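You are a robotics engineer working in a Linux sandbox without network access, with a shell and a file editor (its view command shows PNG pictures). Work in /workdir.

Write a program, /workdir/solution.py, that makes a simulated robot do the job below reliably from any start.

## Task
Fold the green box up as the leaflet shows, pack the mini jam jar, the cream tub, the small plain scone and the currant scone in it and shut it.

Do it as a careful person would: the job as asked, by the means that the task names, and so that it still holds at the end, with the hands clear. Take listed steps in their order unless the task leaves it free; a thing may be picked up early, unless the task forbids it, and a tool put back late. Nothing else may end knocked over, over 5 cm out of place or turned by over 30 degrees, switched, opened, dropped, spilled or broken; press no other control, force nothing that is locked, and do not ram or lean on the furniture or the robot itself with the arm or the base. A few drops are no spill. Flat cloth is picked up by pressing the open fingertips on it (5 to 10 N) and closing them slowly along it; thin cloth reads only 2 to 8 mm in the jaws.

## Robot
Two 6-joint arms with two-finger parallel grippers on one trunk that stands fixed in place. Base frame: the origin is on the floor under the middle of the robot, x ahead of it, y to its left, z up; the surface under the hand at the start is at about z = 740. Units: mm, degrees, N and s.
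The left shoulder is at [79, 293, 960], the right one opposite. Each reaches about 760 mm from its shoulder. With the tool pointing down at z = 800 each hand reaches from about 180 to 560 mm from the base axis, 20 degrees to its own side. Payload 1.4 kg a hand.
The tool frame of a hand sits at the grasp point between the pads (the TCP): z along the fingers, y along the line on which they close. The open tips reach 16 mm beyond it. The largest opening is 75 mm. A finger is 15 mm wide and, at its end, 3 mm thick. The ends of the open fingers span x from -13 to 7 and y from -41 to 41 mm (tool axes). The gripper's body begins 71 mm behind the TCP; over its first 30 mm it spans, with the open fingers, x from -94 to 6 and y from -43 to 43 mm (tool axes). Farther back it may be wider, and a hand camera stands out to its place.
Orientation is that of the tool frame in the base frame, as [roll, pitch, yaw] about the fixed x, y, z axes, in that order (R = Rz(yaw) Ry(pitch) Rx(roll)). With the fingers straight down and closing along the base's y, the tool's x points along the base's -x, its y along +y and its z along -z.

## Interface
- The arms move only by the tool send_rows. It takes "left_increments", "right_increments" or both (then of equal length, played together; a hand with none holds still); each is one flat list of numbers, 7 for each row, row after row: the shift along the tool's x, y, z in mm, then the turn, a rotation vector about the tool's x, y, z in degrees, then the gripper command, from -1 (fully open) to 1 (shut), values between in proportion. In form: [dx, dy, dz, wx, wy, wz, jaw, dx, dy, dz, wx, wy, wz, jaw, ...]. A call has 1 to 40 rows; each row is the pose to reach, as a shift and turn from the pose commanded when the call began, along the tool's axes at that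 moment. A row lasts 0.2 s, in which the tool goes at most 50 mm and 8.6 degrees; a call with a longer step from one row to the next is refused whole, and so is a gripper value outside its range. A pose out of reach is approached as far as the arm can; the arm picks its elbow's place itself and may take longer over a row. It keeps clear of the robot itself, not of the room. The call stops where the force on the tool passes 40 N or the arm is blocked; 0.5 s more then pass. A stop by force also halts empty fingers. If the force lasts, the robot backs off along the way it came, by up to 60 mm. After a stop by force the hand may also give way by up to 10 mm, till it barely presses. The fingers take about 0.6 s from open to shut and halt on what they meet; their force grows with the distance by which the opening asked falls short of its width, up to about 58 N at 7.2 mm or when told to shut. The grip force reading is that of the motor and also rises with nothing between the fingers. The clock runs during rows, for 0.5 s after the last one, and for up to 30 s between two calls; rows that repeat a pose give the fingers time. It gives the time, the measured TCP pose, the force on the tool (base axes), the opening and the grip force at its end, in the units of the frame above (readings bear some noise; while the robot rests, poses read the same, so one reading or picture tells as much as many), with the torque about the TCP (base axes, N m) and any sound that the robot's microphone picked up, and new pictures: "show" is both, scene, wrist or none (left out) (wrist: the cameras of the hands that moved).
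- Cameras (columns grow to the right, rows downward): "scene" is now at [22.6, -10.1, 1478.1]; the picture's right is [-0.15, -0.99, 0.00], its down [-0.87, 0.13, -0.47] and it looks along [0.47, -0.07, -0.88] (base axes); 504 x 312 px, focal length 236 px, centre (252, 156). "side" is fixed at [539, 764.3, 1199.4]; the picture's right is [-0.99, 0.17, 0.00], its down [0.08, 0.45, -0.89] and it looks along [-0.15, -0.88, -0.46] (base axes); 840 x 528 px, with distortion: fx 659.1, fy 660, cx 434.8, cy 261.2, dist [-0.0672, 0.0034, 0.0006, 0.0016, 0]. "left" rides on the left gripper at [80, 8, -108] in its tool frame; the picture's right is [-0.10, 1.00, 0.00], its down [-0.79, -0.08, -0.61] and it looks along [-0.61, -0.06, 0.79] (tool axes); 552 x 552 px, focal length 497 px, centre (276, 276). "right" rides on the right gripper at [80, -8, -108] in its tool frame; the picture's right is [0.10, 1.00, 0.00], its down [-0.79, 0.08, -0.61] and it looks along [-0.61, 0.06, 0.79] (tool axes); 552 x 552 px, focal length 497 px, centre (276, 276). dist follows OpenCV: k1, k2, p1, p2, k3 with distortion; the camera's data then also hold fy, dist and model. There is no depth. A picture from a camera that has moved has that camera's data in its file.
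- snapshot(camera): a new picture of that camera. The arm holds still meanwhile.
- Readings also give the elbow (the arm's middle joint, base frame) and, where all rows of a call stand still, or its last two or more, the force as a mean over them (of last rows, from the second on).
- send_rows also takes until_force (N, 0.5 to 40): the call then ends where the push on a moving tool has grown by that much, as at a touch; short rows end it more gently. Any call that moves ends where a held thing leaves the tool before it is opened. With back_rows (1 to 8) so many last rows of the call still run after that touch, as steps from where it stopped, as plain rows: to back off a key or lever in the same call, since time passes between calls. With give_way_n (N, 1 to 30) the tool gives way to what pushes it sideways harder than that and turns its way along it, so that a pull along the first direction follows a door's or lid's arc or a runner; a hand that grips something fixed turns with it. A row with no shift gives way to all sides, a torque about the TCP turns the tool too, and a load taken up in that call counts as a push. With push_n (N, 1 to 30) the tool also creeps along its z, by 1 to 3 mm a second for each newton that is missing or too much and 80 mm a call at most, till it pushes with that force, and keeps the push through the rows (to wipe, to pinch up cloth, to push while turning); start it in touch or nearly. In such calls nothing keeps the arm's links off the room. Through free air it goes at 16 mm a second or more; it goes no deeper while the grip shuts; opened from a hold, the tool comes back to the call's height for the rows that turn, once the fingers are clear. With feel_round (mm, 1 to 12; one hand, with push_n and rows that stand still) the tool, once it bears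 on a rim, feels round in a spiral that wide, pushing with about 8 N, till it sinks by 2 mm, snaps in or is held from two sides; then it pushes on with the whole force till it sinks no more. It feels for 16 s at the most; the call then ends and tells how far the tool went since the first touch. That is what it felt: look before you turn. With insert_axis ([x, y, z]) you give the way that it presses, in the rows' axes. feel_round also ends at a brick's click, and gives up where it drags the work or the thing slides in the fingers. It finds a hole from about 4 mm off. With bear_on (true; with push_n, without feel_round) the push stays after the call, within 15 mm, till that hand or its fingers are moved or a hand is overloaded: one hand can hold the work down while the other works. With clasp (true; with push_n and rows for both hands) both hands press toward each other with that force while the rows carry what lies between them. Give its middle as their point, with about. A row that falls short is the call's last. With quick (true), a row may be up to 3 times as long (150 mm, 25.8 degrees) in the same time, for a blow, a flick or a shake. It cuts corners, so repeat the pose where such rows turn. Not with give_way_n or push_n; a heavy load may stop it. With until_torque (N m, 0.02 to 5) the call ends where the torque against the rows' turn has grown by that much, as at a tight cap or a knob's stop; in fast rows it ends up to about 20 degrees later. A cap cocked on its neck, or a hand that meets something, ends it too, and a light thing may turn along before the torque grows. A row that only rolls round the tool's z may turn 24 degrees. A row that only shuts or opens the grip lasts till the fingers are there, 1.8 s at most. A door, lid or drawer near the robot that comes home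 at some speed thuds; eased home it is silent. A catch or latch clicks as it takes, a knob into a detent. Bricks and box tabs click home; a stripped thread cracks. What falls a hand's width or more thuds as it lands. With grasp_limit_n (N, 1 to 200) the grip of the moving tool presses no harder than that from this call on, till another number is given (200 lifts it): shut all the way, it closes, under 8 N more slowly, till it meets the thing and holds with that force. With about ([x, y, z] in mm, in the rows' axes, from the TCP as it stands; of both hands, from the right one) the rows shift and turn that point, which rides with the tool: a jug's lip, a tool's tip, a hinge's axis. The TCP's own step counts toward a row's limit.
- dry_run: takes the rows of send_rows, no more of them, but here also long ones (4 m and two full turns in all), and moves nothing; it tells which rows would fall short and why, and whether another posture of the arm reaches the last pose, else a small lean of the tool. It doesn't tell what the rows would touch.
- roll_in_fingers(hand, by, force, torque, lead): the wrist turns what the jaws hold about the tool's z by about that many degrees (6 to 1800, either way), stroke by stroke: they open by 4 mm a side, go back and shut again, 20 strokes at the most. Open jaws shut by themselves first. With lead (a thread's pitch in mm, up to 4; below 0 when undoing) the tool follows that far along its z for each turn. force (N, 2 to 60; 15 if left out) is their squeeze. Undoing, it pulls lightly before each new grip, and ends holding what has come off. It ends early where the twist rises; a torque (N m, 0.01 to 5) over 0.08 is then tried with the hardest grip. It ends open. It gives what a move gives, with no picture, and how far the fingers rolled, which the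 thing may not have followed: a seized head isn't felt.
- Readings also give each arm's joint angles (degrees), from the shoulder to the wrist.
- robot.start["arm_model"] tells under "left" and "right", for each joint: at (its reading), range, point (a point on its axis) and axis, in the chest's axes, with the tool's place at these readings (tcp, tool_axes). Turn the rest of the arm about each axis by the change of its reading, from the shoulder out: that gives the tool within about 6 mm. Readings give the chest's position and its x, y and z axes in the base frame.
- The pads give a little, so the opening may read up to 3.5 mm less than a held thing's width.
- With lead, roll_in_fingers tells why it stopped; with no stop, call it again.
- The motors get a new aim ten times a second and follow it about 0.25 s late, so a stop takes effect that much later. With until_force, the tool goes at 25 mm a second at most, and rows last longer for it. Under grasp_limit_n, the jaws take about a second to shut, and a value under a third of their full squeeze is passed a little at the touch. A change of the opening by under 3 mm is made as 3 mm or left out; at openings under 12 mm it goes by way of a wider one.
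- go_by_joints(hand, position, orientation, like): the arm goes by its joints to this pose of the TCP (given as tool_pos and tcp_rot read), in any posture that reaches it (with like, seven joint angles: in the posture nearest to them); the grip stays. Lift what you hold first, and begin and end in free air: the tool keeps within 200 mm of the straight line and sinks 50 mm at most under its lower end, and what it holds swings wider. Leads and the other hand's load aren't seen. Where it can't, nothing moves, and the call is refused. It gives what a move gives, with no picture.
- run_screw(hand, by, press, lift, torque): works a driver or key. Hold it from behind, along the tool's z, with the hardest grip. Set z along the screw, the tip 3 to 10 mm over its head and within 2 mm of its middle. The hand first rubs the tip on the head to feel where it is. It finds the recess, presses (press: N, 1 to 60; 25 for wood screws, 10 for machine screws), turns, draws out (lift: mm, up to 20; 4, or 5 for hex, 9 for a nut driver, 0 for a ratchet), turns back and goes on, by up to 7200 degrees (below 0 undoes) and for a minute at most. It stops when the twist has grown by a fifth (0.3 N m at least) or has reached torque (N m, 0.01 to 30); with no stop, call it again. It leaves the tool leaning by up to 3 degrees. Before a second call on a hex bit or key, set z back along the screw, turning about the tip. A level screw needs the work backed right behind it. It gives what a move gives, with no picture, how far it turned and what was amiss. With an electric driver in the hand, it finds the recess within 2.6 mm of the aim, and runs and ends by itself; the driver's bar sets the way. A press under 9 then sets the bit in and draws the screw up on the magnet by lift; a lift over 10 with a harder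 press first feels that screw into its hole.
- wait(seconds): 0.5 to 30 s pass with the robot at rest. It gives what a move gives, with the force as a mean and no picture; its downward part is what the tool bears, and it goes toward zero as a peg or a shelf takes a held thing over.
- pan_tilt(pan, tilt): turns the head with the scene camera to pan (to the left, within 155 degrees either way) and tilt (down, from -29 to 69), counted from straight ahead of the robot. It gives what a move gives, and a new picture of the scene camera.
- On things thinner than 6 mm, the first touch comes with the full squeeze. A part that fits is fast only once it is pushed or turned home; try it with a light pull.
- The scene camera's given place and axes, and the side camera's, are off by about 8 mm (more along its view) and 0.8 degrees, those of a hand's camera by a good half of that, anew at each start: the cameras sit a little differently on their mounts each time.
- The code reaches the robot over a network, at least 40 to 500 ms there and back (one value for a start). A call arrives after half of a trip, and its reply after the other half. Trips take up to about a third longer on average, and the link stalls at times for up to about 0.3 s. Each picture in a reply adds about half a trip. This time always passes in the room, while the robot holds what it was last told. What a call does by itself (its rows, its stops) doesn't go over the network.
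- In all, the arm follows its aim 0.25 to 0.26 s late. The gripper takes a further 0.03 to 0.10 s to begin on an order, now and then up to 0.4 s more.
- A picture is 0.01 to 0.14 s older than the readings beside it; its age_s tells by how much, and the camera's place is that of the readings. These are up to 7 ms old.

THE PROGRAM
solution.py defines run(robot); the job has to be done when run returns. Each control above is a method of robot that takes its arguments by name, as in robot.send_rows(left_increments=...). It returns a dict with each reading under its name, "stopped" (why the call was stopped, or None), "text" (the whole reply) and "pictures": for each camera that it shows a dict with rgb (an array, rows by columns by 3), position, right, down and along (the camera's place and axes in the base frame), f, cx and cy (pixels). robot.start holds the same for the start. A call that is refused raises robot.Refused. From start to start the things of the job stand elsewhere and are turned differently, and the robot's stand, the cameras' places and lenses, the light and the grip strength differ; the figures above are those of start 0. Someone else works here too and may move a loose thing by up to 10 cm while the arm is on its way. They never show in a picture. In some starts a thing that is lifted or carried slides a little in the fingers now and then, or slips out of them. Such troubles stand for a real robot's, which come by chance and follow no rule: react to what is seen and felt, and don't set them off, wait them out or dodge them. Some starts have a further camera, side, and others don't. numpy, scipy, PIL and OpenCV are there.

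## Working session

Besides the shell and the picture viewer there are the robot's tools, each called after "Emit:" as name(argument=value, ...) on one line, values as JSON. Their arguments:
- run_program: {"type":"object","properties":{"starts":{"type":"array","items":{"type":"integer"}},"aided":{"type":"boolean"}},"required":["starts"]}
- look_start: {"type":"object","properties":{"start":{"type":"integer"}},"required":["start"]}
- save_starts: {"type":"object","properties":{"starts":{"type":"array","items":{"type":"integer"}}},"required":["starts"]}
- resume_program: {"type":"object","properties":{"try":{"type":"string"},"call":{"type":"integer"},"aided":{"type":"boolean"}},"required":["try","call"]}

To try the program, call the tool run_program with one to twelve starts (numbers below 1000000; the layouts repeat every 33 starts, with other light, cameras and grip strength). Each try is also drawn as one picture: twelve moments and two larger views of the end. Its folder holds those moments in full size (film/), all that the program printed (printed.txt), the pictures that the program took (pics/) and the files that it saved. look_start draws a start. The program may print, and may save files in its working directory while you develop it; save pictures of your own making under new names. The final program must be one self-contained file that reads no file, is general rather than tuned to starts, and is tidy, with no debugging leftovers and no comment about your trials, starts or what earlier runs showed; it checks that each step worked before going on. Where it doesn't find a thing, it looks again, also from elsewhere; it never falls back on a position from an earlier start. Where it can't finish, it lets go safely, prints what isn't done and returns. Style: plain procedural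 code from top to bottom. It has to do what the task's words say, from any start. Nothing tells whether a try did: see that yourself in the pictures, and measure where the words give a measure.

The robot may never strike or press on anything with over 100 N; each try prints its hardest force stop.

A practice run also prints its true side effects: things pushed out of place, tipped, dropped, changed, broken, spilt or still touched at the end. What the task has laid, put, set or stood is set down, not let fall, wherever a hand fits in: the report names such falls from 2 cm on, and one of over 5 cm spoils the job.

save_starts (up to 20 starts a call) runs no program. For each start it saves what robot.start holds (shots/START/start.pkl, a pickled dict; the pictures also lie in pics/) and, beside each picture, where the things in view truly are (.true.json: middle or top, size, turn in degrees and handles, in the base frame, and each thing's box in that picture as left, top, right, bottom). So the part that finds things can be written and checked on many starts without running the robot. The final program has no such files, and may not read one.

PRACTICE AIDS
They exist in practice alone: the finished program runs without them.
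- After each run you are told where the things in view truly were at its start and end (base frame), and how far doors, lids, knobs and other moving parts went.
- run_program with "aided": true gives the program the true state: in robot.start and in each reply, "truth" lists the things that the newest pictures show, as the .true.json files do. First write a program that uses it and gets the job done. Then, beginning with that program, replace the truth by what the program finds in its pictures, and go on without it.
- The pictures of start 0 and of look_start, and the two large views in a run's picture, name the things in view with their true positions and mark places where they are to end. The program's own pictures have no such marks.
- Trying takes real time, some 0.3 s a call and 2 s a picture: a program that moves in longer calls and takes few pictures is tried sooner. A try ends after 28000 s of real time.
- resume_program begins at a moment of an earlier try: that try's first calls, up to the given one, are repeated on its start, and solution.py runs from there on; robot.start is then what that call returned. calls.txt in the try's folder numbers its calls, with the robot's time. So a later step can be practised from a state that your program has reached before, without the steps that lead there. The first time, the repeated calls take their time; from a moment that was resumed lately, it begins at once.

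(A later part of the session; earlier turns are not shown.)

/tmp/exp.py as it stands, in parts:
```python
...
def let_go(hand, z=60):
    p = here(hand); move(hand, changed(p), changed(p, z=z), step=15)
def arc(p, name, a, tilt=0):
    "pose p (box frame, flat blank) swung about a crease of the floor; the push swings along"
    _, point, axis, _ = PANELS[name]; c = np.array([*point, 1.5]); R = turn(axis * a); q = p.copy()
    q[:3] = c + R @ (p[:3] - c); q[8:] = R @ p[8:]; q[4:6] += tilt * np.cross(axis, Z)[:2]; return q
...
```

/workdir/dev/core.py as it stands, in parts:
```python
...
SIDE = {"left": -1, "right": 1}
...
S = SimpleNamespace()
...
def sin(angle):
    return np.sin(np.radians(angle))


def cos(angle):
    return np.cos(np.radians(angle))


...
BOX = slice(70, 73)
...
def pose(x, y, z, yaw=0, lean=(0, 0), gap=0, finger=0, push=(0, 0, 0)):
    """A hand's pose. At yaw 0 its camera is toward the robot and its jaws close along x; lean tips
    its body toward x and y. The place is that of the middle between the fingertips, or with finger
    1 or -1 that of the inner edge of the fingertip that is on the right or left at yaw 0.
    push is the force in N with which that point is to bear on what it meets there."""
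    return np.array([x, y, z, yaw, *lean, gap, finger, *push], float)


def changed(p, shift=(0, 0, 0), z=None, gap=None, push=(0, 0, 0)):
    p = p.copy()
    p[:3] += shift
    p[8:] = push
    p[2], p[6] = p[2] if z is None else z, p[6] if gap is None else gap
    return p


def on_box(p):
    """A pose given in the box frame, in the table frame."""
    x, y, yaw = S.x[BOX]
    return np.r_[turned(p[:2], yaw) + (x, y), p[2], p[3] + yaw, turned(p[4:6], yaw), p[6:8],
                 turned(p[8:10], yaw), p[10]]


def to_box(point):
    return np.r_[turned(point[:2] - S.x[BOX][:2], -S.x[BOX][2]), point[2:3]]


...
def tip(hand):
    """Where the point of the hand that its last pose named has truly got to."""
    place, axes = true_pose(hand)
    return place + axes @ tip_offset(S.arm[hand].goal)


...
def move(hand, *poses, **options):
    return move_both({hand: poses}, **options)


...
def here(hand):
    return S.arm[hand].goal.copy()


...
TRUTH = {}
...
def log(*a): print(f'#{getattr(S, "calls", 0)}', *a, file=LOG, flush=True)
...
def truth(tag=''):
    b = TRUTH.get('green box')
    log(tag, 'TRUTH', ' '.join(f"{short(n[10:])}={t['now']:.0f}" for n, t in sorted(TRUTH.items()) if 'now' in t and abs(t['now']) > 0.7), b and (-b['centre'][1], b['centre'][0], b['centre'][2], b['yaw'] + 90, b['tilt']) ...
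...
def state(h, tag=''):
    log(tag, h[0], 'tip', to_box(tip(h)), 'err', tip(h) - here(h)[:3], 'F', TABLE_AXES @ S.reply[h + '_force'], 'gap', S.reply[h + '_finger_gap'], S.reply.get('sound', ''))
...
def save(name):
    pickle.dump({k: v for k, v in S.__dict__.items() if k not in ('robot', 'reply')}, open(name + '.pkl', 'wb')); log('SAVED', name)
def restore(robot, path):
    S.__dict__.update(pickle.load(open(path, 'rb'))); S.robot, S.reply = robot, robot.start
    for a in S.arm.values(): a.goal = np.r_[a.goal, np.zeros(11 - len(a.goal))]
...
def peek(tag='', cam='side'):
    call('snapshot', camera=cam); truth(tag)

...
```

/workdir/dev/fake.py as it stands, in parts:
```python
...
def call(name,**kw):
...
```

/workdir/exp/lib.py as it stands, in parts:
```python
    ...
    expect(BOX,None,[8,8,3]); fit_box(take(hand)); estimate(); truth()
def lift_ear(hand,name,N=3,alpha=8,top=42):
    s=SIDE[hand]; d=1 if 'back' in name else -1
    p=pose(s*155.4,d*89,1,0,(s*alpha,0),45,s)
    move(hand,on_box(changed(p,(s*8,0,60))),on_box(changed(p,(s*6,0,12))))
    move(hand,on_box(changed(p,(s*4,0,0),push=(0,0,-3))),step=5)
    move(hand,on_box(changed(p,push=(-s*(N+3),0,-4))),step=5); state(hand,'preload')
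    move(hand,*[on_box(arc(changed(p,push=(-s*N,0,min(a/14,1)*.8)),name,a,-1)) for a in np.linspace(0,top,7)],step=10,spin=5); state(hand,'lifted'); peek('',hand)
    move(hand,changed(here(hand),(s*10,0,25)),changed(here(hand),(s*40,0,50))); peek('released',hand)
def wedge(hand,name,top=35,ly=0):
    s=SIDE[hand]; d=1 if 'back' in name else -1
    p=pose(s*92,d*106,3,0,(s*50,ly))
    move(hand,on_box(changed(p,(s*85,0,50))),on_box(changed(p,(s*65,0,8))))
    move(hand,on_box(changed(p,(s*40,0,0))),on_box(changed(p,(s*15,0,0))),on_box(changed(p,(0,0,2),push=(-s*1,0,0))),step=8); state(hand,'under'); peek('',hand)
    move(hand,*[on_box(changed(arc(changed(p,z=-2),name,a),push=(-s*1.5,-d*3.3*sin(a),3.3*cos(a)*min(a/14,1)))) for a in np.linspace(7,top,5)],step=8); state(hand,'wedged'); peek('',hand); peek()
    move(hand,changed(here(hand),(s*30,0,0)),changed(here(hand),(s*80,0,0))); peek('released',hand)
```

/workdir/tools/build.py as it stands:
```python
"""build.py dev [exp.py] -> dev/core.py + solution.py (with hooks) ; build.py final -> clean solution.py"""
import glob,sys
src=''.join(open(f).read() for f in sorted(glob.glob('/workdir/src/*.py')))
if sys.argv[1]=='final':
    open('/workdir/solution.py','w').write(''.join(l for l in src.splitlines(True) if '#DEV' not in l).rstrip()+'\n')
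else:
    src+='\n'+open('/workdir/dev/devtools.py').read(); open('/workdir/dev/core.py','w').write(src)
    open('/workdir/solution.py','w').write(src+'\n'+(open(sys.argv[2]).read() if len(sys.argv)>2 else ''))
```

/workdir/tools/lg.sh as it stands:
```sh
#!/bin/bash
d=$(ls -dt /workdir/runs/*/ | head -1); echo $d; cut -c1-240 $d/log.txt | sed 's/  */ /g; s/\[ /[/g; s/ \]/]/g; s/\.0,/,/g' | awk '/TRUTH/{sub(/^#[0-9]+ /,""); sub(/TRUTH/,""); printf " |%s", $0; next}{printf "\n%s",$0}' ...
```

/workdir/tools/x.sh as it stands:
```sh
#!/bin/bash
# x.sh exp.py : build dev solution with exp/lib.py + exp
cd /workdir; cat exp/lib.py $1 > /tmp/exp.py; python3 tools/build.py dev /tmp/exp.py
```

Emit:
resume_program(try="025_start2", call=36, aided=true)

```text
start 2: the program ran to its end; ended at 104 s after 22 calls; force stops 0; side effects: tea box is still touched; picture: runs/032_start2/film.png
truly, at the start (base frame, mm): green box middle [388.0, -44.0, 742.0], turned -90.0 degrees; mini jam jar middle [568.0, -282.0, 761.0], turned -25.0 degrees; green box inside top [392.0, -44.0, 743.0], turned -90.0 degrees; cream tub middle [515.0, -431.0, 757.0], turned -10.0 degrees; small plain scone middle [658.0, 192.0, 758.0], turned 87.0 degrees; currant scone middle [363.0, 282.0, 758.0], turned 44.0 degrees; green box right front ear middle [295.0, -171.0, 742.0], turned to -0.0 degrees (shut 90.0, open 0.0); green box left front ear middle [295.0, 84.0, 742.0], turned to -0.0 degrees (shut 90.0, open 0.0); green box right outer wall middle [389.0, -180.0, 742.0], turned to 0.0 degrees (shut 90.0, open 0.0); green box right wall top middle [389.0, -216.0, 742.0], turned to -0.0 degrees (shut 90.0, open 0.0); green box right inner wall middle [389.0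, -252.0, 742.0], turned to -0.0 degrees (shut 90.0, open 0.0); green box front wall middle [294.0, -44.0, 742.0], turned to -0.0 degrees (shut 90.0, open 0.0); green box left outer wall middle [388.0, 93.0, 742.0], turned to 0.0 degrees (shut 90.0, open 0.0); green box right back ear middle [482.0, -171.0, 742.0], turned to -0.0 degrees (shut 90.0, open 0.0); green box left wall top middle [388.0, 129.0, 742.0], turned to -0.0 degrees (shut 90.0, open 0.0); green box left inner wall middle [388.0, 165.0, 742.0], turned to -0.0 degrees (shut 90.0, open 0.0)
truly, at the end (base frame, mm): green box middle [392.0, -31.0, 741.0], turned -91.0 degrees; mini jam jar middle [568.0, -282.0, 761.0], turned -25.0 degrees; green box inside top [396.0, -31.0, 743.0], turned -91.0 degrees; cream tub middle [515.0, -431.0, 757.0], turned -10.0 degrees; small plain scone middle [658.0, 192.0, 758.0], turned 87.0 degrees; currant scone middle [363.0, 282.0, 758.0], turned 44.0 degrees; green box right front ear middle [297.0, -157.0, 742.0], turned to 0.0 degrees (shut 90.0, open 0.0); green box back wall middle [487.0, -32.0, 741.0], turned to 0.0 degrees (shut 90.0, open 0.0); green box front wall middle [298.0, -30.0, 742.0], turned to -0.0 degrees (shut 90.0, open 0.0); green box left back ear middle [487.0, 95.0, 742.0], turned to 0.0 degrees (shut 90.0, open 0.0); green box right outer wall middle [390.0, -167.0, 742.0], turned to 0.0 degrees (shut 90.0, open 0.0); green box left outer wall middle [394.0, 106.0, 742.0], turned to 0.0 degrees (shut 90.0, open 0.0); green box right wall top middle [390.0, -204.0, 742.0], turned to -0.0 degrees (shut 90.0, open 0.0); green box left wall top middle [395.0, 142.0, 742.0], turned to -0.0 degrees (shut 90.0, open 0.0); green box lid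 middle [580.0, -34.0, 742.0], turned to -0.0 degrees (shut 90.0, open 0.0); green box right inner wall middle [389.0, -240.0, 742.0], turned to -0.0 degrees (shut 90.0, open 0.0)
truly, parts that move: green box right front ear turns from 90 (shut) to 0 (open) degrees: -0 at the start, -0 to -0 on the way, 0 at the end; green box left front ear turns from 90 (shut) to 0 (open) degrees: -0 at the start, -0 to -0 on the way, 0 at the end; green box right outer wall turns from 90 (shut) to 0 (open) degrees: 0 at the start, 0 to 0 on the way, 0 at the end; green box right wall top turns from 90 (shut) to 0 (open) degrees: -0 at the start, -0 to -0 on the way, -0 at the end; green box right inner wall turns from 90 (shut) to 0 (open) degrees: -0 at the start, -0 to -0 on the way, -0 at the end; green box front wall turns from 90 (shut) to 0 (open) degrees: -0 at the start, -0 to 0.1 on the way, -0 at the end; green box left outer wall turns from 90 (shut) to 0 (open) degrees: 0 at the start, 0 to 0 on the way, 0 at the end; green box right back ear turns from 90 (shut) to 0 (open) degrees: -0 at the start, -0 to -0 on the way, -0 at the end
```

```bash
cd /workdir; tools/lg.sh
```

```text
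/workdir/runs/032_start2/
#39 preload r tip [154. -91.1 1.7] err [-1.4 -2.1 0.7] F [8.4 -3.9 5.2] gap 45.5 
#40 lifted r tip [131.7 -82.6 37.4] err [-9.6 6.5 -1.] F [2. -1.2 -1.7] gap 45.0  | (32, 392, 741, 0, 0) |released  (32, 392, 741, 0, 0)
#43 SAVED e
#45 40 r tip [131.5 -106.9 4.6] err [-0.6 -0.8 1.6] F [1.9 0.5 2.6] gap 0.0 
#45 [-0.06, 0.03, 0.06] [-0.4, 39.4, 0, 132.2, 11.7, 38.6, -3.0] [3.1, -1, 22.6] | (31, 392, 741, -1, 0)
#47 30 r tip [121.4 -106.3 4.5] err [-0.6 -0.3 1.5] F [1.3 2.5 -2.4] gap 0.0 
#47 [0, 0.03, 0.0] [1.6, 39, 0, 133.3, 8, 38.5, 0.2] [1.5, -0.8, 21.0] | (31, 392, 741, -1, 0)
#49 22 r tip [113.9 -106.2 4.4] err [-0.1 -0.2 1.4] F [2.7 2.6 -2.8] gap 0.0 
#49 [0.04, 0, 0.01] [3.1, 38.8, 0, 133.9, 5.5, 38.7, 2.9] [1.4, -0.7, 22.0] | (31, 392, 741, -1, 0)
#51 15 r tip [107.2 -105.8 4.4] err [0.2 0.2 1.4] F [1.1 2.6 -2.] gap 0.0 
#51 [0.06, 0.05, 0.03] [4.5, 38.7, 0, 134.3, 3.4, 38.7, 4.9] [2.5, -1.6, 22.3] | (31, 392, 741, -1, 0)
#53 8 r tip [100.2 -106.5 4.2] err [0.2 -0.5 1.2] F [1.5 1.7 -1.1] gap 0.0 
#53 [0.04, -0.01, 0.05] [6.1, 38.3, 0, 134.9, 1.5, 39.4, 7.3] [1.7, -0.9, 22.1] | (31, 392, 741, -1, 0)
#55 0 r tip [93.3 -107.4 4.2] err [1.2 -1.4 1.2] F [1.8 1. -0.4] gap 0.0 
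#55 [-0.01, 0.05, 0.04] [7.5, 38.3, 0, 135.1, -0.1, 39.7, 9.5] [2.1, -0.9, 22.1] | (31, 392, 741, -1, 0)
#57 -5 r tip [86.3 -106. 4.6] err [-0.7 0. 1.6] F [1.1 0.4 -0.7] gap 0.0 
#57 [0.02, 0.02, 0.02] [8.8, 38.3, 0, 135.2, -2.1, 39.8, 11.3] [2.4, -0.5, 22.6] | (31, 392, 741, -1, 0)
```

```bash
cd /workdir; cat > exp/e4.py <<'E'
def run(robot):
    restore(robot,'/workdir/runs/025_start2/h.pkl')
    S.x[BOX][1]+=1
    hand='right'; name='right back ear'
    def P(alpha,N,a,f=.7,side=0): return on_box(arc(pose(155.4,89,1,0,(alpha,0),60,1,(-N,side,f*a/12)),name,a,-1))
    for tag,series in (('lessN',[(8,n,0) for n in (3,2.2,1.6,1.2,.8,.4)]),('moreN',[(8,n,0) for n in (6,8,10,13)]),('alpha',[(a,4,0) for a in (14,20,26,32,38,45)]),
            ('side',[(8,4,s) for s in (1,2,3,4)]),('alpha2',[(a,2.5,0) for a in (14,20,26,32,38,45)]),('neg',[(a,4,0) for a in (5,2,-1)])):
        p=pose(155.4,89,1,0,(8,0),60,1)
        move(hand,on_box(changed(p,(8,0,30))),on_box(changed(p,(6,0,12))))
        move(hand,on_box(changed(p,(4,0,0),push=(0,0,-3))),step=5)
        move(hand,on_box(changed(p,push=(-6,0,-4))),step=5)
        move(hand,P(8,4,0),P(8,4,7),P(8,4,14),step=5); call('snapshot',camera=hand); out=[round(TRUTH['green box '+name]['now'],1)]
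        for alpha,N,side in series:
            if out[-1]<3: break
            move(hand,P(alpha,N,14,side=side),step=5,spin=3); call('snapshot',camera=hand); out+=[(alpha,N,side,*to_box(tip(hand)).round(1).tolist()),round(TRUTH['green box '+name]['now'],1)]
        log(tag,*out); truth()
        move(hand,changed(here(hand),(10,0,25)))
E
tools/x.sh exp/e4.py; sed -i 's/^g\["TRUTH"\].update.*/g["TRUTH"].update({"green box "+n+w:dict(now=10) for n in g["NAMES"] for w in (""," wall")}); g["log"]=lambda *a:0/' dev/fake.py; python3 dev/fake.py 2>&1 | tail -3
```

```text
fake ok 130
```

Emit:
resume_program(try="025_start2", call=36, aided=true)

```text
start 2: the program ran to its end; ended at 165 s after 70 calls; force stops 0; side effects: tea box is still touched; picture: runs/033_start2/film.png
truly, at the start (base frame, mm): green box middle [388.0, -44.0, 742.0], turned -90.0 degrees; mini jam jar middle [568.0, -282.0, 761.0], turned -25.0 degrees; green box inside top [392.0, -44.0, 743.0], turned -90.0 degrees; cream tub middle [515.0, -431.0, 757.0], turned -10.0 degrees; small plain scone middle [658.0, 192.0, 758.0], turned 87.0 degrees; currant scone middle [363.0, 282.0, 758.0], turned 44.0 degrees; green box right front ear middle [295.0, -171.0, 742.0], turned to -0.0 degrees (shut 90.0, open 0.0); green box left front ear middle [295.0, 84.0, 742.0], turned to -0.0 degrees (shut 90.0, open 0.0); green box right outer wall middle [389.0, -180.0, 742.0], turned to 0.0 degrees (shut 90.0, open 0.0); green box right wall top middle [389.0, -216.0, 742.0], turned to -0.0 degrees (shut 90.0, open 0.0); green box right inner wall middle [389.0, -252.0, 742.0], turned to -0.0 degrees (shut 90.0, open 0.0); green box front wall middle [294.0, -44.0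, 742.0], turned to -0.0 degrees (shut 90.0, open 0.0); green box left outer wall middle [388.0, 93.0, 742.0], turned to 0.0 degrees (shut 90.0, open 0.0); green box right back ear middle [482.0, -171.0, 742.0], turned to -0.0 degrees (shut 90.0, open 0.0); green box left wall top middle [388.0, 129.0, 742.0], turned to -0.0 degrees (shut 90.0, open 0.0); green box left inner wall middle [388.0, 165.0, 742.0], turned to -0.0 degrees (shut 90.0, open 0.0)
truly, at the end (base frame, mm): green box middle [393.0, -28.0, 741.0], turned -89.0 degrees; mini jam jar middle [568.0, -282.0, 761.0], turned -25.0 degrees; green box inside top [397.0, -28.0, 743.0], turned -89.0 degrees; cream tub middle [515.0, -431.0, 757.0], turned -10.0 degrees; small plain scone middle [658.0, 192.0, 758.0], turned 87.0 degrees; currant scone middle [363.0, 282.0, 758.0], turned 44.0 degrees; green box right back ear middle [488.0, -154.0, 742.0], turned to 1.6 degrees (shut 90.0, open 0.0); green box back wall middle [487.0, -26.0, 741.0], turned to 0.0 degrees (shut 90.0, open 0.0); green box right outer wall middle [395.0, -164.0, 742.0], turned to 0.2 degrees (shut 90.0, open 0.0); green box right wall top middle [395.0, -201.0, 742.0], turned to -0.0 degrees (shut 90.0, open 0.0); green box left back ear middle [484.0, 101.0, 742.0], turned to 0.3 degrees (shut 90.0, open 0.0); green box left outer wall middle [391.0, 109.0, 742.0], turned to 0.3 degrees (shut 90.0, open 0.0); green box right lid wing middle [583.0, -142.0, 742.0], turned to 0.1 degrees (shut 90.0, open 0.0); green box right inner wall middle [396.0, -236.0, 742.0], turned to 0.0 degrees (shut 90.0, open 0.0); green box front wall middle [298.0, -29.0, 742.0], turned to 0.1 degrees (shut 90.0, open 0.0); green box lid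 middle [580.0, -25.0, 742.0], turned to -0.0 degrees (shut 90.0, open 0.0)
truly, parts that move: green box right front ear turns from 90 (shut) to 0 (open) degrees: -0 at the start, -0 to -0 on the way, 0 at the end; green box left front ear turns from 90 (shut) to 0 (open) degrees: -0 at the start, -0 to -0 on the way, 0 at the end; green box right outer wall turns from 90 (shut) to 0 (open) degrees: 0 at the start, 0 to 0.2 on the way, 0.2 at the end; green box right wall top turns from 90 (shut) to 0 (open) degrees: -0 at the start, -0 to -0 on the way, -0 at the end; green box right inner wall turns from 90 (shut) to 0 (open) degrees: -0 at the start, -0 to -0 on the way, 0 at the end; green box front wall turns from 90 (shut) to 0 (open) degrees: -0 at the start, -0 to 0.1 on the way, 0.1 at the end; green box left outer wall turns from 90 (shut) to 0 (open) degrees: 0 at the start, 0 to 0.4 on the way, 0.3 at the end; green box right back ear turns from 90 (shut) to 0 (open) degrees: -0 at the start, -0 to 15.5 on the way, 1.6 at the end
```

```bash
cd /workdir; tools/lg.sh
```

```text
/workdir/runs/033_start2/
#47 lessN 10.3 (8, 3, 0, 152.7, 86.9, 11.2) 10.8 (8, 2.2, 0, 153.1, 87.1, 11.7) 11.0 (8, 1.6, 0, 151.1, 88.7, 14.3) 0.0 | (32, 392, 741, 0, 0)
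#61 moreN 11.3 (8, 6, 0, 153.5, 88.4, 12.2) 11.6 (8, 8, 0, 152.4, 88.2, 12.5) 11.4 (8, 10, 0, 151.8, 88.4, 12.1) 11.3 (8, 13, 0, 145.9, 90.9, 11.9) 10.8 | rBaEa=11 (28, 393, 741, 1, 0)
#75 alpha 9.6 (14, 4, 0, 147.4, 86.2, 11.3) 10.6 (20, 4, 0, 147.1, 86.3, 11.9) 11.1 (26, 4, 0, 146.9, 86.6, 13.8) 13.2 (32, 4, 0, 132, 86.8, 22.2) 0.0 | (28, 393, 741, 1, 0)
#83 side 12.8 (8, 4, 1, 136.3, 98.2, 14.7) 0.1 | (28, 393, 741, 1, 0)
#93 alpha2 10.5 (14, 2.5, 0, 147.8, 85.8, 11.9) 11.0 (20, 2.5, 0, 144.4, 85.5, 13.5) 0.5 | (28, 393, 741, 1, 0)
#105 neg 12.2 (5, 4, 0, 147.9, 88.3, 15.5) 15.5 (2, 4, 0, 148.1, 88.1, 14.9) 14.8 (-1, 4, 0, 147.8, 88.3, 15.4) 15.2 | rBaEa=15 (28, 393, 741, 1, 0)
```

```bash
cd /workdir
cat > exp/e4.py <<'E'
def run(robot):
    restore(robot,'/workdir/runs/025_start2/h.pkl')
    S.x[BOX][1]+=1
    hand='right'; name='right back ear'
    for tag,alpha,gap,fing in (('open4',4.5,52,1),('closed10',10,0,0),('closed4',4,0,0),('closed18',18,0,0)):
        def P(N,a,f=.7,side=0): return on_box(arc(pose(155.4+2*(gap==0),89,1,0,(alpha,0),gap,fing,(-N,side,f*a/12)),name,a,-1))
        p=pose(155.4+2*(gap==0),89,1,0,(alpha,0),gap,fing)
        move(hand,on_box(changed(p,(8,0,30))),on_box(changed(p,(6,0,12))))
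        move(hand,on_box(changed(p,(4,0,0),push=(0,0,-3))),step=5)
        move(hand,on_box(changed(p,push=(-6,0,-4))),step=5); state(hand)
        move(hand,P(5,0),P(5,7),P(5,14),step=5); call('snapshot',camera=hand); out=[round(TRUTH['green box '+name]['now'],1)]
        for N in (3,2.2,1.7,1.3,1,.7):
            if out[-1]<3: break
            move(hand,P(N,14),step=5,spin=3); call('snapshot',camera=hand); out+=[(N,),round(TRUTH['green box '+name]['now'],1)]
        log(tag,*out); truth()
        move(hand,changed(here(hand),(10,0,25)))
    let_go('left'); move('left',pose(-250,300,150))
    for tag,yaw,lean,gap,N,way in (('closed',30,(0,0),0,5,(-1,0)),('closed10',30,(0,0),0,12,(1,0)),('lean trail',0,(-25,-10),0,6,(-1,0)),('lean lead',0,(-25,-10),0,6,(1,0)),('open',0,(0,-5),70,6,(-1,0)),('open y',0,(0,-5),70,6,(0,1))):
        p=on_box(pose(50,-30,3,yaw,lean,gap)); w=np.r_[way,0.]
        move(hand,changed(p,z=40),changed(p,z=10)); move(hand,changed(p,push=-N*Z),step=8); a=tip(hand); peek(tag,hand)
        move(hand,changed(p,push=N*(.5*w-Z)),changed(p,25*w,push=N*(.5*w-Z)),step=8); log(tip(hand)-a); peek('',hand)
        let_go(hand,30); peek('',hand)
E
tools/x.sh exp/e4.py; python3 dev/fake.py 2>&1 | tail -3
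```

```text
fake ok 152
```

Emit:
resume_program(try="025_start2", call=36, aided=true)

```text
start 2: the program ran to its end; ended at 199 s after 96 calls; force stops 0; side effects: none; picture: runs/034_start2/film.png
truly, at the start (base frame, mm): green box middle [388.0, -44.0, 742.0], turned -90.0 degrees; mini jam jar middle [568.0, -282.0, 761.0], turned -25.0 degrees; green box inside top [392.0, -44.0, 743.0], turned -90.0 degrees; cream tub middle [515.0, -431.0, 757.0], turned -10.0 degrees; small plain scone middle [658.0, 192.0, 758.0], turned 87.0 degrees; currant scone middle [363.0, 282.0, 758.0], turned 44.0 degrees; green box right front ear middle [295.0, -171.0, 742.0], turned to -0.0 degrees (shut 90.0, open 0.0); green box left front ear middle [295.0, 84.0, 742.0], turned to -0.0 degrees (shut 90.0, open 0.0); green box right outer wall middle [389.0, -180.0, 742.0], turned to 0.0 degrees (shut 90.0, open 0.0); green box right wall top middle [389.0, -216.0, 742.0], turned to -0.0 degrees (shut 90.0, open 0.0); green box right inner wall middle [389.0, -252.0, 742.0], turned to -0.0 degrees (shut 90.0, open 0.0); green box front wall middle [294.0, -44.0, 742.0], turned to -0.0 degrees (shut 90.0, open 0.0); green box left outer wall middle [388.0, 93.0, 742.0], turned to 0.0 degrees (shut 90.0, open 0.0); green box right back ear middle [482.0, -171.0, 742.0], turned to -0.0 degrees (shut 90.0, open 0.0); green box left wall top middle [388.0, 129.0, 742.0], turned to -0.0 degrees (shut 90.0, open 0.0); green box left inner wall middle [388.0, 165.0, 742.0], turned to -0.0 degrees (shut 90.0, open 0.0)
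truly, at the end (base frame, mm): green box middle [409.0, -19.0, 741.0], turned -90.0 degrees; mini jam jar middle [568.0, -282.0, 761.0], turned -25.0 degrees; green box inside top [413.0, -19.0, 743.0], turned -90.0 degrees; cream tub middle [515.0, -431.0, 757.0], turned -10.0 degrees; small plain scone middle [658.0, 192.0, 758.0], turned 87.0 degrees; currant scone middle [363.0, 282.0, 758.0], turned 44.0 degrees; green box right outer wall middle [410.0, -156.0, 742.0], turned to 0.0 degrees (shut 90.0, open 0.0); green box front wall middle [315.0, -20.0, 742.0], turned to 0.1 degrees (shut 90.0, open 0.0); green box right front ear middle [316.0, -147.0, 742.0], turned to 0.0 degrees (shut 90.0, open 0.0); green box right wall top middle [410.0, -192.0, 742.0], turned to 0.0 degrees (shut 90.0, open 0.0); green box back wall middle [504.0, -19.0, 741.0], turned to -0.0 degrees (shut 90.0, open 0.0); green box right back ear middle [503.0, -146.0, 743.0], turned to 2.2 degrees (shut 90.0, open 0.0); green box right inner wall middle [410.0, -228.0, 742.0], turned to 0.0 degrees (shut 90.0, open 0.0); green box left outer wall middle [408.0, 117.0, 741.0], turned to -0.0 degrees (shut 90.0, open 0.0); green box left front ear middle [315.0, 108.0, 742.0], turned to 0.0 degrees (shut 90.0, open 0.0); striped candy cane middle [399.0, 384.0, 786.0], turned -90.0 degrees
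truly, parts that move: green box right front ear turns from 90 (shut) to 0 (open) degrees: -0 at the start, -0 to -0 on the way, 0 at the end; green box left front ear turns from 90 (shut) to 0 (open) degrees: -0 at the start, -0 to -0 on the way, 0 at the end; green box right outer wall turns from 90 (shut) to 0 (open) degrees: 0 at the start, 0 to 0.1 on the way, 0 at the end; green box right wall top turns from 90 (shut) to 0 (open) degrees: -0 at the start, -0 to -0 on the way, 0 at the end; green box right inner wall turns from 90 (shut) to 0 (open) degrees: -0 at the start, -0 to -0 on the way, 0 at the end; green box front wall turns from 90 (shut) to 0 (open) degrees: -0 at the start, -0 to 0.1 on the way, 0.1 at the end; green box left outer wall turns from 90 (shut) to 0 (open) degrees: 0 at the start, 0 to 0 on the way, -0 at the end; green box right back ear turns from 90 (shut) to 0 (open) degrees: -0 at the start, -0 to 15.8 on the way, 2.2 at the end
```

```bash
cd /workdir; tools/lg.sh
```

```text
/workdir/runs/034_start2/
#39 r tip [154.6 88.3 0.6] err [-0.8 -0.7 -0.4] F [8.5 -5.9 4.5] gap 51.5 
#45 open4 10.0 (3,) 12.1 (2.2,) 0.0 | (32, 392, 741, 0, 0)
#49 r tip [156.9 88.4 0.6] err [-0.5 -0.5 -0.4] F [9. -6.3 5.4] gap 0.0 
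#53 closed10 15.6 (3,) 1.1 | rBaEa=1 (32, 392, 741, 0, 0)
#57 r tip [156.7 86.5 0.6] err [-0.7 -2.5 -0.4] F [8.6 -7.5 5.2] gap 0.0 
#69 closed4 13.0 (3,) 13.3 (2.2,) 13.4 (1.7,) 13.3 (1.3,) 12.4 (1,) 2.2 | rBaEa=2 (32, 392, 741, 0, 0)
#73 r tip [156.7 87.1 1.1] err [-0.7 -1.9 0.1] F [7.4 -5.1 5.6] gap 0.0 
#87 closed18 13.5 (3,) 15.0 (2.2,) 15.1 (1.7,) 15.2 (1.3,) 15.1 (1,) 15.0 (0.7,) 2.2 | rBaEa=2 (32, 392, 741, 0, 0) |closed  rBaEa=2 (32, 392, 741, 0, 0)
#94 [-24.3 2. 0.2] | rBaEa=2 (19, 394, 741, -1, 0) | rBaEa=2 (19, 394, 741, -1, 0) |closed10  rBaEa=2 (19, 394, 741, -1, 0)
#101 [24. 2.1 0.3] | rBaEa=2 (32, 394, 741, -1, 0) | rBaEa=2 (32, 394, 741, -1, 0) |lean trail  rBaEa=2 (32, 394, 741, -1, 0)
#108 [-24.3 -1.2 -0.8] | rBaEa=2 (15, 394, 741, -2, 0) | rBaEa=2 (15, 395, 742, -2, 0) |lean lead  rBaEa=2 (15, 395, 741, -2, 0)
#115 [26.3 1.2 0.5] | rBaEa=2 (34, 394, 741, -1, 0) | rBaEa=2 (34, 394, 741, 0, 0) |open  rBaEa=2 (34, 394, 741, 0, 0)
#122 [-28.1 3.5 -0.1] | rBaEa=2 (21, 396, 741, -1, 0) | rBaEa=2 (21, 396, 741, -1, 0) |open y  rBaEa=2 (21, 396, 741, -1, 0)
#129 [-1.8 26.7 -0.6] | rBaEa=2 (19, 409, 741, 0, 0) | rBaEa=2 (19, 409, 741, 0, 0)
```

```bash
cd /workdir
python3 - <<'E'
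s=open('exp/lib.py').read()
i=s.index('def lift_ear'); j=s.index('def wedge')
s=s[:i]+'''def lift_ear(hand,name,N=6,alpha=13,top=42,tilt=-.7):
    s=SIDE[hand]; d=1 if 'back' in name else -1
    p=pose(s*157.4,d*89,1,0,(s*alpha,0))
    move(hand,on_box(changed(p,(s*8,0,60))),on_box(changed(p,(s*6,0,12))))
    move(hand,on_box(changed(p,(s*4,0,0),push=(0,0,-2))),on_box(changed(p,push=(-s*N,0,-3))),step=5); state(hand,'preload')
    move(hand,*[on_box(arc(changed(p,push=(-s*N,0,min(a/14,1)*.8)),name,a,tilt)) for a in np.linspace(0,top,7)],step=10,spin=5); state(hand,'lifted'); peek('',hand)
    move(hand,changed(here(hand)),changed(here(hand),(s*15,0,20)),changed(here(hand),(s*40,0,30)),step=15); peek('released',hand)
'''+s[j:]
open('exp/lib.py','w').write(s)
E
cat > exp/e4.py <<'E'
def run(robot):
    restore(robot,'/workdir/runs/025_start2/h.pkl')
    S.x[BOX][1]+=1
    lift_ear('right','right back ear'); lift_ear('right','right front ear'); save('e')
    hand='right'; s=1; d=-1
    p=pose(s*92,d*106,3,0,(s*50,0))
    move(hand,on_box(changed(p,(s*85,0,50))),on_box(changed(p,(s*65,0,8))))
    for dx in (40,30,22,15,8,0,-5):
        ok=move(hand,on_box(changed(p,(dx,0,0))),step=8); state(hand,dx); peek('',hand)
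        if not ok: log(S.reply['text']); break
E
tools/x.sh exp/e4.py; python3 dev/fake.py 2>&1 | tail -3
```

```text
fake ok 63
```

Emit:
resume_program(try="025_start2", call=36, aided=true)

```text
start 2: the program ran to its end; ended at 114 s after 27 calls; force stops 0; side effects: tea box is still touched; picture: runs/035_start2/film.png
truly, at the start (base frame, mm): green box middle [388.0, -44.0, 742.0], turned -90.0 degrees; mini jam jar middle [568.0, -282.0, 761.0], turned -25.0 degrees; green box inside top [392.0, -44.0, 743.0], turned -90.0 degrees; cream tub middle [515.0, -431.0, 757.0], turned -10.0 degrees; small plain scone middle [658.0, 192.0, 758.0], turned 87.0 degrees; currant scone middle [363.0, 282.0, 758.0], turned 44.0 degrees; green box right front ear middle [295.0, -171.0, 742.0], turned to -0.0 degrees (shut 90.0, open 0.0); green box left front ear middle [295.0, 84.0, 742.0], turned to -0.0 degrees (shut 90.0, open 0.0); green box right outer wall middle [389.0, -180.0, 742.0], turned to 0.0 degrees (shut 90.0, open 0.0); green box right wall top middle [389.0, -216.0, 742.0], turned to -0.0 degrees (shut 90.0, open 0.0); green box right inner wall middle [389.0, -252.0, 742.0], turned to -0.0 degrees (shut 90.0, open 0.0); green box front wall middle [294.0, -44.0, 742.0], turned to -0.0 degrees (shut 90.0, open 0.0); green box left outer wall middle [388.0, 93.0, 742.0], turned to 0.0 degrees (shut 90.0, open 0.0); green box right back ear middle [482.0, -171.0, 742.0], turned to -0.0 degrees (shut 90.0, open 0.0); green box left wall top middle [388.0, 129.0, 742.0], turned to -0.0 degrees (shut 90.0, open 0.0); green box left inner wall middle [388.0, 165.0, 742.0], turned to -0.0 degrees (shut 90.0, open 0.0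)
truly, at the end (base frame, mm): green box middle [392.0, -30.0, 741.0], turned -91.0 degrees; mini jam jar middle [568.0, -282.0, 761.0], turned -25.0 degrees; green box inside top [396.0, -30.0, 743.0], turned -91.0 degrees; cream tub middle [515.0, -431.0, 757.0], turned -10.0 degrees; small plain scone middle [658.0, 192.0, 758.0], turned 87.0 degrees; currant scone middle [363.0, 282.0, 758.0], turned 44.0 degrees; green box right front ear middle [296.0, -155.0, 744.0], turned to 4.9 degrees (shut 90.0, open 0.0); green box back wall middle [487.0, -32.0, 741.0], turned to 0.0 degrees (shut 90.0, open 0.0); green box front wall middle [298.0, -27.0, 742.0], turned to -0.0 degrees (shut 90.0, open 0.0); green box left back ear middle [488.0, 96.0, 742.0], turned to 0.0 degrees (shut 90.0, open 0.0); green box right outer wall middle [389.0, -166.0, 742.0], turned to 0.1 degrees (shut 90.0, open 0.0); green box left outer wall middle [395.0, 107.0, 742.0], turned to 0.1 degrees (shut 90.0, open 0.0); green box right wall top middle [388.0, -202.0, 742.0], turned to -0.0 degrees (shut 90.0, open 0.0); green box left wall top middle [396.0, 143.0, 742.0], turned to -0.0 degrees (shut 90.0, open 0.0); green box lid middle [580.0, -34.0, 742.0], turned to -0.0 degrees (shut 90.0, open 0.0); green box right inner wall middle [388.0, -238.0, 742.0], turned to -0.0 degrees (shut 90.0, open 0.0)
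truly, parts that move: green box right front ear turns from 90 (shut) to 0 (open) degrees: -0 at the start, -0 to 5.8 on the way, 4.9 at the end; green box left front ear turns from 90 (shut) to 0 (open) degrees: -0 at the start, -0 to -0 on the way, 0 at the end; green box right outer wall turns from 90 (shut) to 0 (open) degrees: 0 at the start, 0 to 0.1 on the way, 0.1 at the end; green box right wall top turns from 90 (shut) to 0 (open) degrees: -0 at the start, -0 to -0 on the way, -0 at the end; green box right inner wall turns from 90 (shut) to 0 (open) degrees: -0 at the start, -0 to -0 on the way, -0 at the end; green box front wall turns from 90 (shut) to 0 (open) degrees: -0 at the start, -0 to 0.1 on the way, -0 at the end; green box left outer wall turns from 90 (shut) to 0 (open) degrees: 0 at the start, 0 to 0.1 on the way, 0.1 at the end; green box right back ear turns from 90 (shut) to 0 (open) degrees: -0 at the start, -0 to 36.2 on the way, 13.7 at the end
```

```bash
cd /workdir; tools/lg.sh
```

```text
/workdir/runs/035_start2/
#38 preload r tip [156.3 90.4 0.5] err [-1. 1.4 -0.5] F [8.5 -6.3 3.4] gap 0.0 
#39 lifted r tip [146.2 90.6 33.8] err [3.3 1.6 -6.] F [4.8 -0.5 0.8] gap 0.0  | rBaEa=36 (32, 392, 741, 0, 0) |released  rBaEa=14 (32, 392, 741, 0, 0)
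#44 preload r tip [156.6 -88.7 2.] err [-0.8 0.3 1.] F [8.6 -3.8 4.9] gap 0.0 
#45 lifted r tip [129.1 -83.1 39.7] err [-13.7 6. -0.1] F [0.1 -1.1 -2.5] gap 0.0  | rFrEa=6 (32, 392, 741, 0, 0) |released  rFrEa=6 (32, 392, 741, 0, 0)
#48 SAVED e
#50 40 r tip [130.4 -108.6 4.5] err [-1.6 -2.6 1.5] F [1.4 -2.1 4.6] gap 0.0  | (30, 392, 741, -1, 0)
#52 30 r tip [120.8 -107.5 4.8] err [-1.2 -1.4 1.8] F [2.8 2.7 -2.8] gap 0.0  | rFrEa=1 (30, 392, 741, -1, 0)
#54 22 r tip [112.9 -106.6 4.6] err [-1.1 -0.5 1.6] F [1.8 2. -2.2] gap 0.0  | rFrEa=2 (30, 392, 741, -1, 0)
#56 15 r tip [106.8 -107.5 4.8] err [-0.2 -1.5 1.8] F [0.9 0.1 -0.6] gap 0.0  | rFrEa=3 (30, 392, 741, -1, 0)
#58 8 r tip [99.7 -106.1 4.7] err [-0.3 -0.1 1.7] F [1.3 2. -0.5] gap 0.0  | rFrEa=5 (30, 392, 741, -1, 0)
#60 0 r tip [91.3 -106.6 4.7] err [-0.7 -0.6 1.7] F [1.7 1.3 -1.1] gap 0.0  | rFrEa=5 (30, 392, 741, -1, 0)
#62 -5 r tip [86.3 -106.5 4.5] err [-0.7 -0.5 1.5] F [0. 1.2 0.4] gap 0.0  | rFrEa=5 (30, 392, 741, -1, 0)
```

```bash
cd /workdir; cat > exp/e4.py <<'E'
def run(robot):
    restore(robot,'/workdir/runs/035_start2/e.pkl')
    hand='right'; s=1; d=1
    p=pose(s*92,d*104,3,0,(s*50,-10))
    move(hand,changed(here(hand),z=70),on_box(changed(p,(s*80,0,50))),on_box(changed(p,(s*75,0,0))))
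    for dx in (50,30,22,15,8,0,-5):
        ok=move(hand,on_box(changed(p,(dx,0,0))),step=8); state(hand,dx); peek('',hand)
        if not ok: log(S.reply['text']); return
    for a in (5,10,20,30,40):
        move(hand,on_box(changed(arc(changed(p,z=-2),'back',a),push=(-s*2,-d*4*sin(a),4*cos(a)*min(a/14,1)))),step=8); state(hand,a); peek('',hand)
    peek()
    move(hand,changed(here(hand),(s*30,0,0)),changed(here(hand),(s*80,0,0))); peek('released',hand); save('w')
E
tools/x.sh exp/e4.py; python3 dev/fake.py 2>&1 | tail -3
```

```text
fake ok 76
```

Emit:
resume_program(try="035_start2", call=48, aided=true)

```text
start 2: the program ran to its end; ended at 127 s after 28 calls; force stops 0; side effects: tea box is still touched; picture: runs/036_start2/film.png
truly, at the start (base frame, mm): green box middle [388.0, -44.0, 742.0], turned -90.0 degrees; mini jam jar middle [568.0, -282.0, 761.0], turned -25.0 degrees; green box inside top [392.0, -44.0, 743.0], turned -90.0 degrees; cream tub middle [515.0, -431.0, 757.0], turned -10.0 degrees; small plain scone middle [658.0, 192.0, 758.0], turned 87.0 degrees; currant scone middle [363.0, 282.0, 758.0], turned 44.0 degrees; green box right front ear middle [295.0, -171.0, 742.0], turned to -0.0 degrees (shut 90.0, open 0.0); green box left front ear middle [295.0, 84.0, 742.0], turned to -0.0 degrees (shut 90.0, open 0.0); green box right outer wall middle [389.0, -180.0, 742.0], turned to 0.0 degrees (shut 90.0, open 0.0); green box right wall top middle [389.0, -216.0, 742.0], turned to -0.0 degrees (shut 90.0, open 0.0); green box right inner wall middle [389.0, -252.0, 742.0], turned to -0.0 degrees (shut 90.0, open 0.0); green box front wall middle [294.0, -44.0, 742.0], turned to -0.0 degrees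 (shut 90.0, open 0.0); green box left outer wall middle [388.0, 93.0, 742.0], turned to 0.0 degrees (shut 90.0, open 0.0); green box right back ear middle [482.0, -171.0, 742.0], turned to -0.0 degrees (shut 90.0, open 0.0); green box left wall top middle [388.0, 129.0, 742.0], turned to -0.0 degrees (shut 90.0, open 0.0); green box left inner wall middle [388.0, 165.0, 742.0], turned to -0.0 degrees (shut 90.0, open 0.0)
truly, at the end (base frame, mm): green box middle [392.0, -31.0, 741.0], turned -90.0 degrees; mini jam jar middle [579.0, -227.0, 761.0], turned -31.0 degrees; green box inside top [396.0, -31.0, 743.0], turned -90.0 degrees; cream tub middle [515.0, -431.0, 757.0], turned -10.0 degrees; small plain scone middle [658.0, 192.0, 758.0], turned 87.0 degrees; currant scone middle [363.0, 282.0, 758.0], turned 44.0 degrees; green box back wall middle [487.0, -32.0, 741.0], turned to 0.0 degrees (shut 90.0, open 0.0); green box right back ear middle [485.0, -144.0, 766.0], turned to 63.8 degrees (shut 90.0, open 0.0); green box left back ear middle [486.0, 95.0, 742.0], turned to 0.0 degrees (shut 90.0, open 0.0); green box right wall top middle [391.0, -204.0, 742.0], turned to -0.0 degrees (shut 90.0, open 0.0); green box right inner wall middle [391.0, -240.0, 742.0], turned to -0.0 degrees (shut 90.0, open 0.0); green box left outer wall middle [393.0, 105.0, 742.0], turned to 0.1 degrees (shut 90.0, open 0.0); green box right outer wall middle [391.0, -168.0, 742.0], turned to 0.0 degrees (shut 90.0, open 0.0); green box right lid wing middle [580.0, -149.0, 742.0], turned to 0.0 degrees (shut 90.0, open 0.0); green box left wall top middle [394.0, 141.0, 742.0], turned to -0.0 degrees (shut 90.0, open 0.0); green box front wall middle [298.0, -31.0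, 742.0], turned to -0.0 degrees (shut 90.0, open 0.0)
truly, parts that move: green box right front ear turns from 90 (shut) to 0 (open) degrees: -0 at the start, -0 to 5.8 on the way, 5.8 at the end; green box left front ear turns from 90 (shut) to 0 (open) degrees: -0 at the start, -0 to -0 on the way, 0 at the end; green box right outer wall turns from 90 (shut) to 0 (open) degrees: 0 at the start, 0 to 0 on the way, 0 at the end; green box right wall top turns from 90 (shut) to 0 (open) degrees: -0 at the start, -0 to -0 on the way, -0 at the end; green box right inner wall turns from 90 (shut) to 0 (open) degrees: -0 at the start, -0 to -0 on the way, -0 at the end; green box front wall turns from 90 (shut) to 0 (open) degrees: -0 at the start, -0 to 0.1 on the way, -0 at the end; green box left outer wall turns from 90 (shut) to 0 (open) degrees: 0 at the start, 0 to 0.1 on the way, 0.1 at the end; green box right back ear turns from 90 (shut) to 0 (open) degrees: -0 at the start, -0 to 117.9 on the way, 63.8 at the end
```

```bash
cd /workdir; tools/lg.sh
```

```text
/workdir/runs/036_start2/
#50 50 r tip [148.2 111.1 8.2] err [6.3 7.1 5.2] F [2.8 2.7 2.3] gap 0.0  | rBaEa=19 (32, 392, 741, 0, 0)
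#52 30 r tip [130.6 114.1 7.5] err [8.7 10. 4.5] F [5.1 4. 0.9] gap 0.0  | rBaEa=34 (32, 392, 741, 0, 0)
#54 22 r tip [121.1 113.6 7.3] err [7.2 9.5 4.3] F [5. 3.5 1.1] gap 0.0  | rBaEa=43 (32, 392, 741, 0, 0)
#56 15 r tip [112.1 112.9 7.9] err [5.2 8.9 4.9] F [3.5 3.4 -0.1] gap 0.0  | rBaEa=51 (32, 392, 741, 0, 0)
#58 8 r tip [107.7 112.3 6.8] err [7.8 8.2 3.8] F [3.9 1.4 1.6] gap 0.0  | rBaEa=55 (32, 392, 741, 0, 0)
#60 0 r tip [106.1 113.7 6.1] err [14.2 9.6 3.1] F [6. 3.7 2.7] gap 0.0  | rBaEa=57 (32, 392, 741, 0, 0)
#62 -5 r tip [104.8 114.5 5.] err [17.9 10.3 2.] F [6.9 1.3 3.] gap 0.0  | rBaEa=58 (32, 392, 741, 0, 0)
#64 5 r tip [104.5 114.6 6.3] err [12.6 10.3 4.6] F [6.5 -1.4 -1.4] gap 0.0  | Ba=1 rBaEa=58 (32, 392, 741, 0, 0)
#66 10 r tip [104. 114.9 7.3] err [12.2 10.8 1.9] F [6.3 1.2 -3.8] gap 0.0  | Ba=2 rBaEa=58 (31, 392, 741, 0, 0)
#68 20 r tip [104.1 113.5 11.8] err [12.2 10.7 -1.] F [6.4 6.2 -2.3] gap 0.0  | Ba=7 rBaEa=59 (31, 392, 741, 0, 0)
#70 30 r tip [104. 107. 14.7] err [12.1 6.8 -5.] F [4.3 3. -3.7] gap 0.0  | Ba=6 rBaEa=74 (31, 392, 741, 0, 0)
#72 40 r tip [84.3 87.3 34.] err [-7.8 -8.9 7.9] F [1.7 5.8 -3.4] gap 0.0  | rBaEa=118 (31, 392, 741, 0, 0) | rBaEa=118 (31, 392, 741, 0, 0) |released  rBaEa=64 (31, 392, 741, 0, 0)
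#76 SAVED w
```

```bash
cd /workdir
cat > exp/e4.py <<'E'
def run(robot):
    restore(robot,'/workdir/runs/036_start2/w.pkl')
    hand='right'; name='right back ear'
    def P(a,F=0,r=42):
        q=arc(pose(99.6+r,92,-2,0,(0,0),push=(0,0,F)),name,a); q[3:6]=(20,25,-10); return on_box(q)
    move(hand,changed(here(hand),z=80),P(30))
    for top in (130,145,160,178):
        move(hand,*[P(a,max(0,(a-60)/100*4.5)) for a in np.linspace(60,top,8)],step=10); state(hand,top); peek('',hand)
        move(hand,*[P(a) for a in np.linspace(top,60,6)],step=15); peek('rel',hand)
    save('x')
E
tools/x.sh exp/e4.py; python3 dev/fake.py 2>&1 | tail -3
```

```text
fake ok 93
```

Emit:
resume_program(try="036_start2", call=76, aided=true)

```text
start 2: the program ran to its end; ended at 159 s after 17 calls; force stops 0; side effects: tea box is still touched; picture: runs/037_start2/film.png
truly, at the start (base frame, mm): green box middle [388.0, -44.0, 742.0], turned -90.0 degrees; mini jam jar middle [568.0, -282.0, 761.0], turned -25.0 degrees; green box inside top [392.0, -44.0, 743.0], turned -90.0 degrees; cream tub middle [515.0, -431.0, 757.0], turned -10.0 degrees; small plain scone middle [658.0, 192.0, 758.0], turned 87.0 degrees; currant scone middle [363.0, 282.0, 758.0], turned 44.0 degrees; green box right front ear middle [295.0, -171.0, 742.0], turned to -0.0 degrees (shut 90.0, open 0.0); green box left front ear middle [295.0, 84.0, 742.0], turned to -0.0 degrees (shut 90.0, open 0.0); green box right outer wall middle [389.0, -180.0, 742.0], turned to 0.0 degrees (shut 90.0, open 0.0); green box right wall top middle [389.0, -216.0, 742.0], turned to -0.0 degrees (shut 90.0, open 0.0); green box right inner wall middle [389.0, -252.0, 742.0], turned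 to -0.0 degrees (shut 90.0, open 0.0); green box front wall middle [294.0, -44.0, 742.0], turned to -0.0 degrees (shut 90.0, open 0.0); green box left outer wall middle [388.0, 93.0, 742.0], turned to 0.0 degrees (shut 90.0, open 0.0); green box right back ear middle [482.0, -171.0, 742.0], turned to -0.0 degrees (shut 90.0, open 0.0); green box left wall top middle [388.0, 129.0, 742.0], turned to -0.0 degrees (shut 90.0, open 0.0); green box left inner wall middle [388.0, 165.0, 742.0], turned to -0.0 degrees (shut 90.0, open 0.0)
truly, at the end (base frame, mm): green box middle [392.0, -31.0, 741.0], turned -90.0 degrees; mini jam jar middle [579.0, -227.0, 761.0], turned -31.0 degrees; green box inside top [396.0, -31.0, 743.0], turned -90.0 degrees; cream tub middle [515.0, -431.0, 757.0], turned -10.0 degrees; small plain scone middle [658.0, 192.0, 758.0], turned 87.0 degrees; currant scone middle [363.0, 282.0, 758.0], turned 44.0 degrees; green box right back ear middle [485.0, -128.0, 769.0], turned to 98.9 degrees (shut 90.0, open 0.0); green box back wall middle [487.0, -32.0, 741.0], turned to 0.0 degrees (shut 90.0, open 0.0); green box left back ear middle [486.0, 95.0, 742.0], turned to 0.0 degrees (shut 90.0, open 0.0); green box right outer wall middle [391.0, -168.0, 742.0], turned to 0.0 degrees (shut 90.0, open 0.0); green box right lid wing middle [580.0, -149.0, 742.0], turned to 0.0 degrees (shut 90.0, open 0.0); green box left outer wall middle [393.0, 105.0, 742.0], turned to 0.0 degrees (shut 90.0, open 0.0); green box right wall top middle [391.0, -204.0, 742.0], turned to -0.0 degrees (shut 90.0, open 0.0); green box right inner wall middle [391.0, -240.0, 742.0], turned to -0.0 degrees (shut 90.0, open 0.0); green box left wall top middle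 [394.0, 141.0, 742.0], turned to -0.0 degrees (shut 90.0, open 0.0); green box front wall middle [298.0, -31.0, 742.0], turned to -0.0 degrees (shut 90.0, open 0.0)
truly, parts that move: green box right front ear turns from 90 (shut) to 0 (open) degrees: -0 at the start, -0 to 5.8 on the way, 5.8 at the end; green box left front ear turns from 90 (shut) to 0 (open) degrees: -0 at the start, -0 to -0 on the way, -0 at the end; green box right outer wall turns from 90 (shut) to 0 (open) degrees: 0 at the start, 0 to 0 on the way, 0 at the end; green box right wall top turns from 90 (shut) to 0 (open) degrees: -0 at the start, -0 to -0 on the way, -0 at the end; green box right inner wall turns from 90 (shut) to 0 (open) degrees: -0 at the start, -0 to -0 on the way, -0 at the end; green box front wall turns from 90 (shut) to 0 (open) degrees: -0 at the start, -0 to -0 on the way, -0 at the end; green box left outer wall turns from 90 (shut) to 0 (open) degrees: 0 at the start, 0 to 0.1 on the way, 0 at the end; green box right back ear turns from 90 (shut) to 0 (open) degrees: -0 at the start, -0 to 172 on the way, 98.9 at the end
```

```bash
cd /workdir; tools/lg.sh
```

```text
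/workdir/runs/037_start2/
#78 130 r tip [66.4 90.8 36.4] err [-8.9 -1.1 0.5] F [2.7 -4.2 1.1] gap 0.0  | rBaEa=136 (31, 392, 741, 0, 0) |rel  rBaEa=72 (31, 392, 741, 0, 0)
#82 145 r tip [59.2 90.6 24.8] err [-8. -1.3 -3.7] F [3.3 -6.3 2.2] gap 0.0  | rBaEa=153 (31, 392, 741, 0, 0) |rel  rBaEa=83 (31, 392, 741, 0, 0)
#86 160 r tip [57.6 88.8 12.4] err [-3.8 -3.2 -6.7] F [1.9 -3.5 1.8] gap 0.0  | rBaEa=169 (31, 392, 741, 0, 0) |rel  rBaEa=93 (31, 392, 741, 0, 0)
#90 178 r tip [58.1 87.6 9.5] err [0.3 -4.4 3.1] F [1.5 -1.3 7.4] gap 0.0  | rBaEa=172 (31, 392, 741, 0, 0) |rel  rBaEa=99 (31, 392, 741, 0, 0)
#93 SAVED x
```

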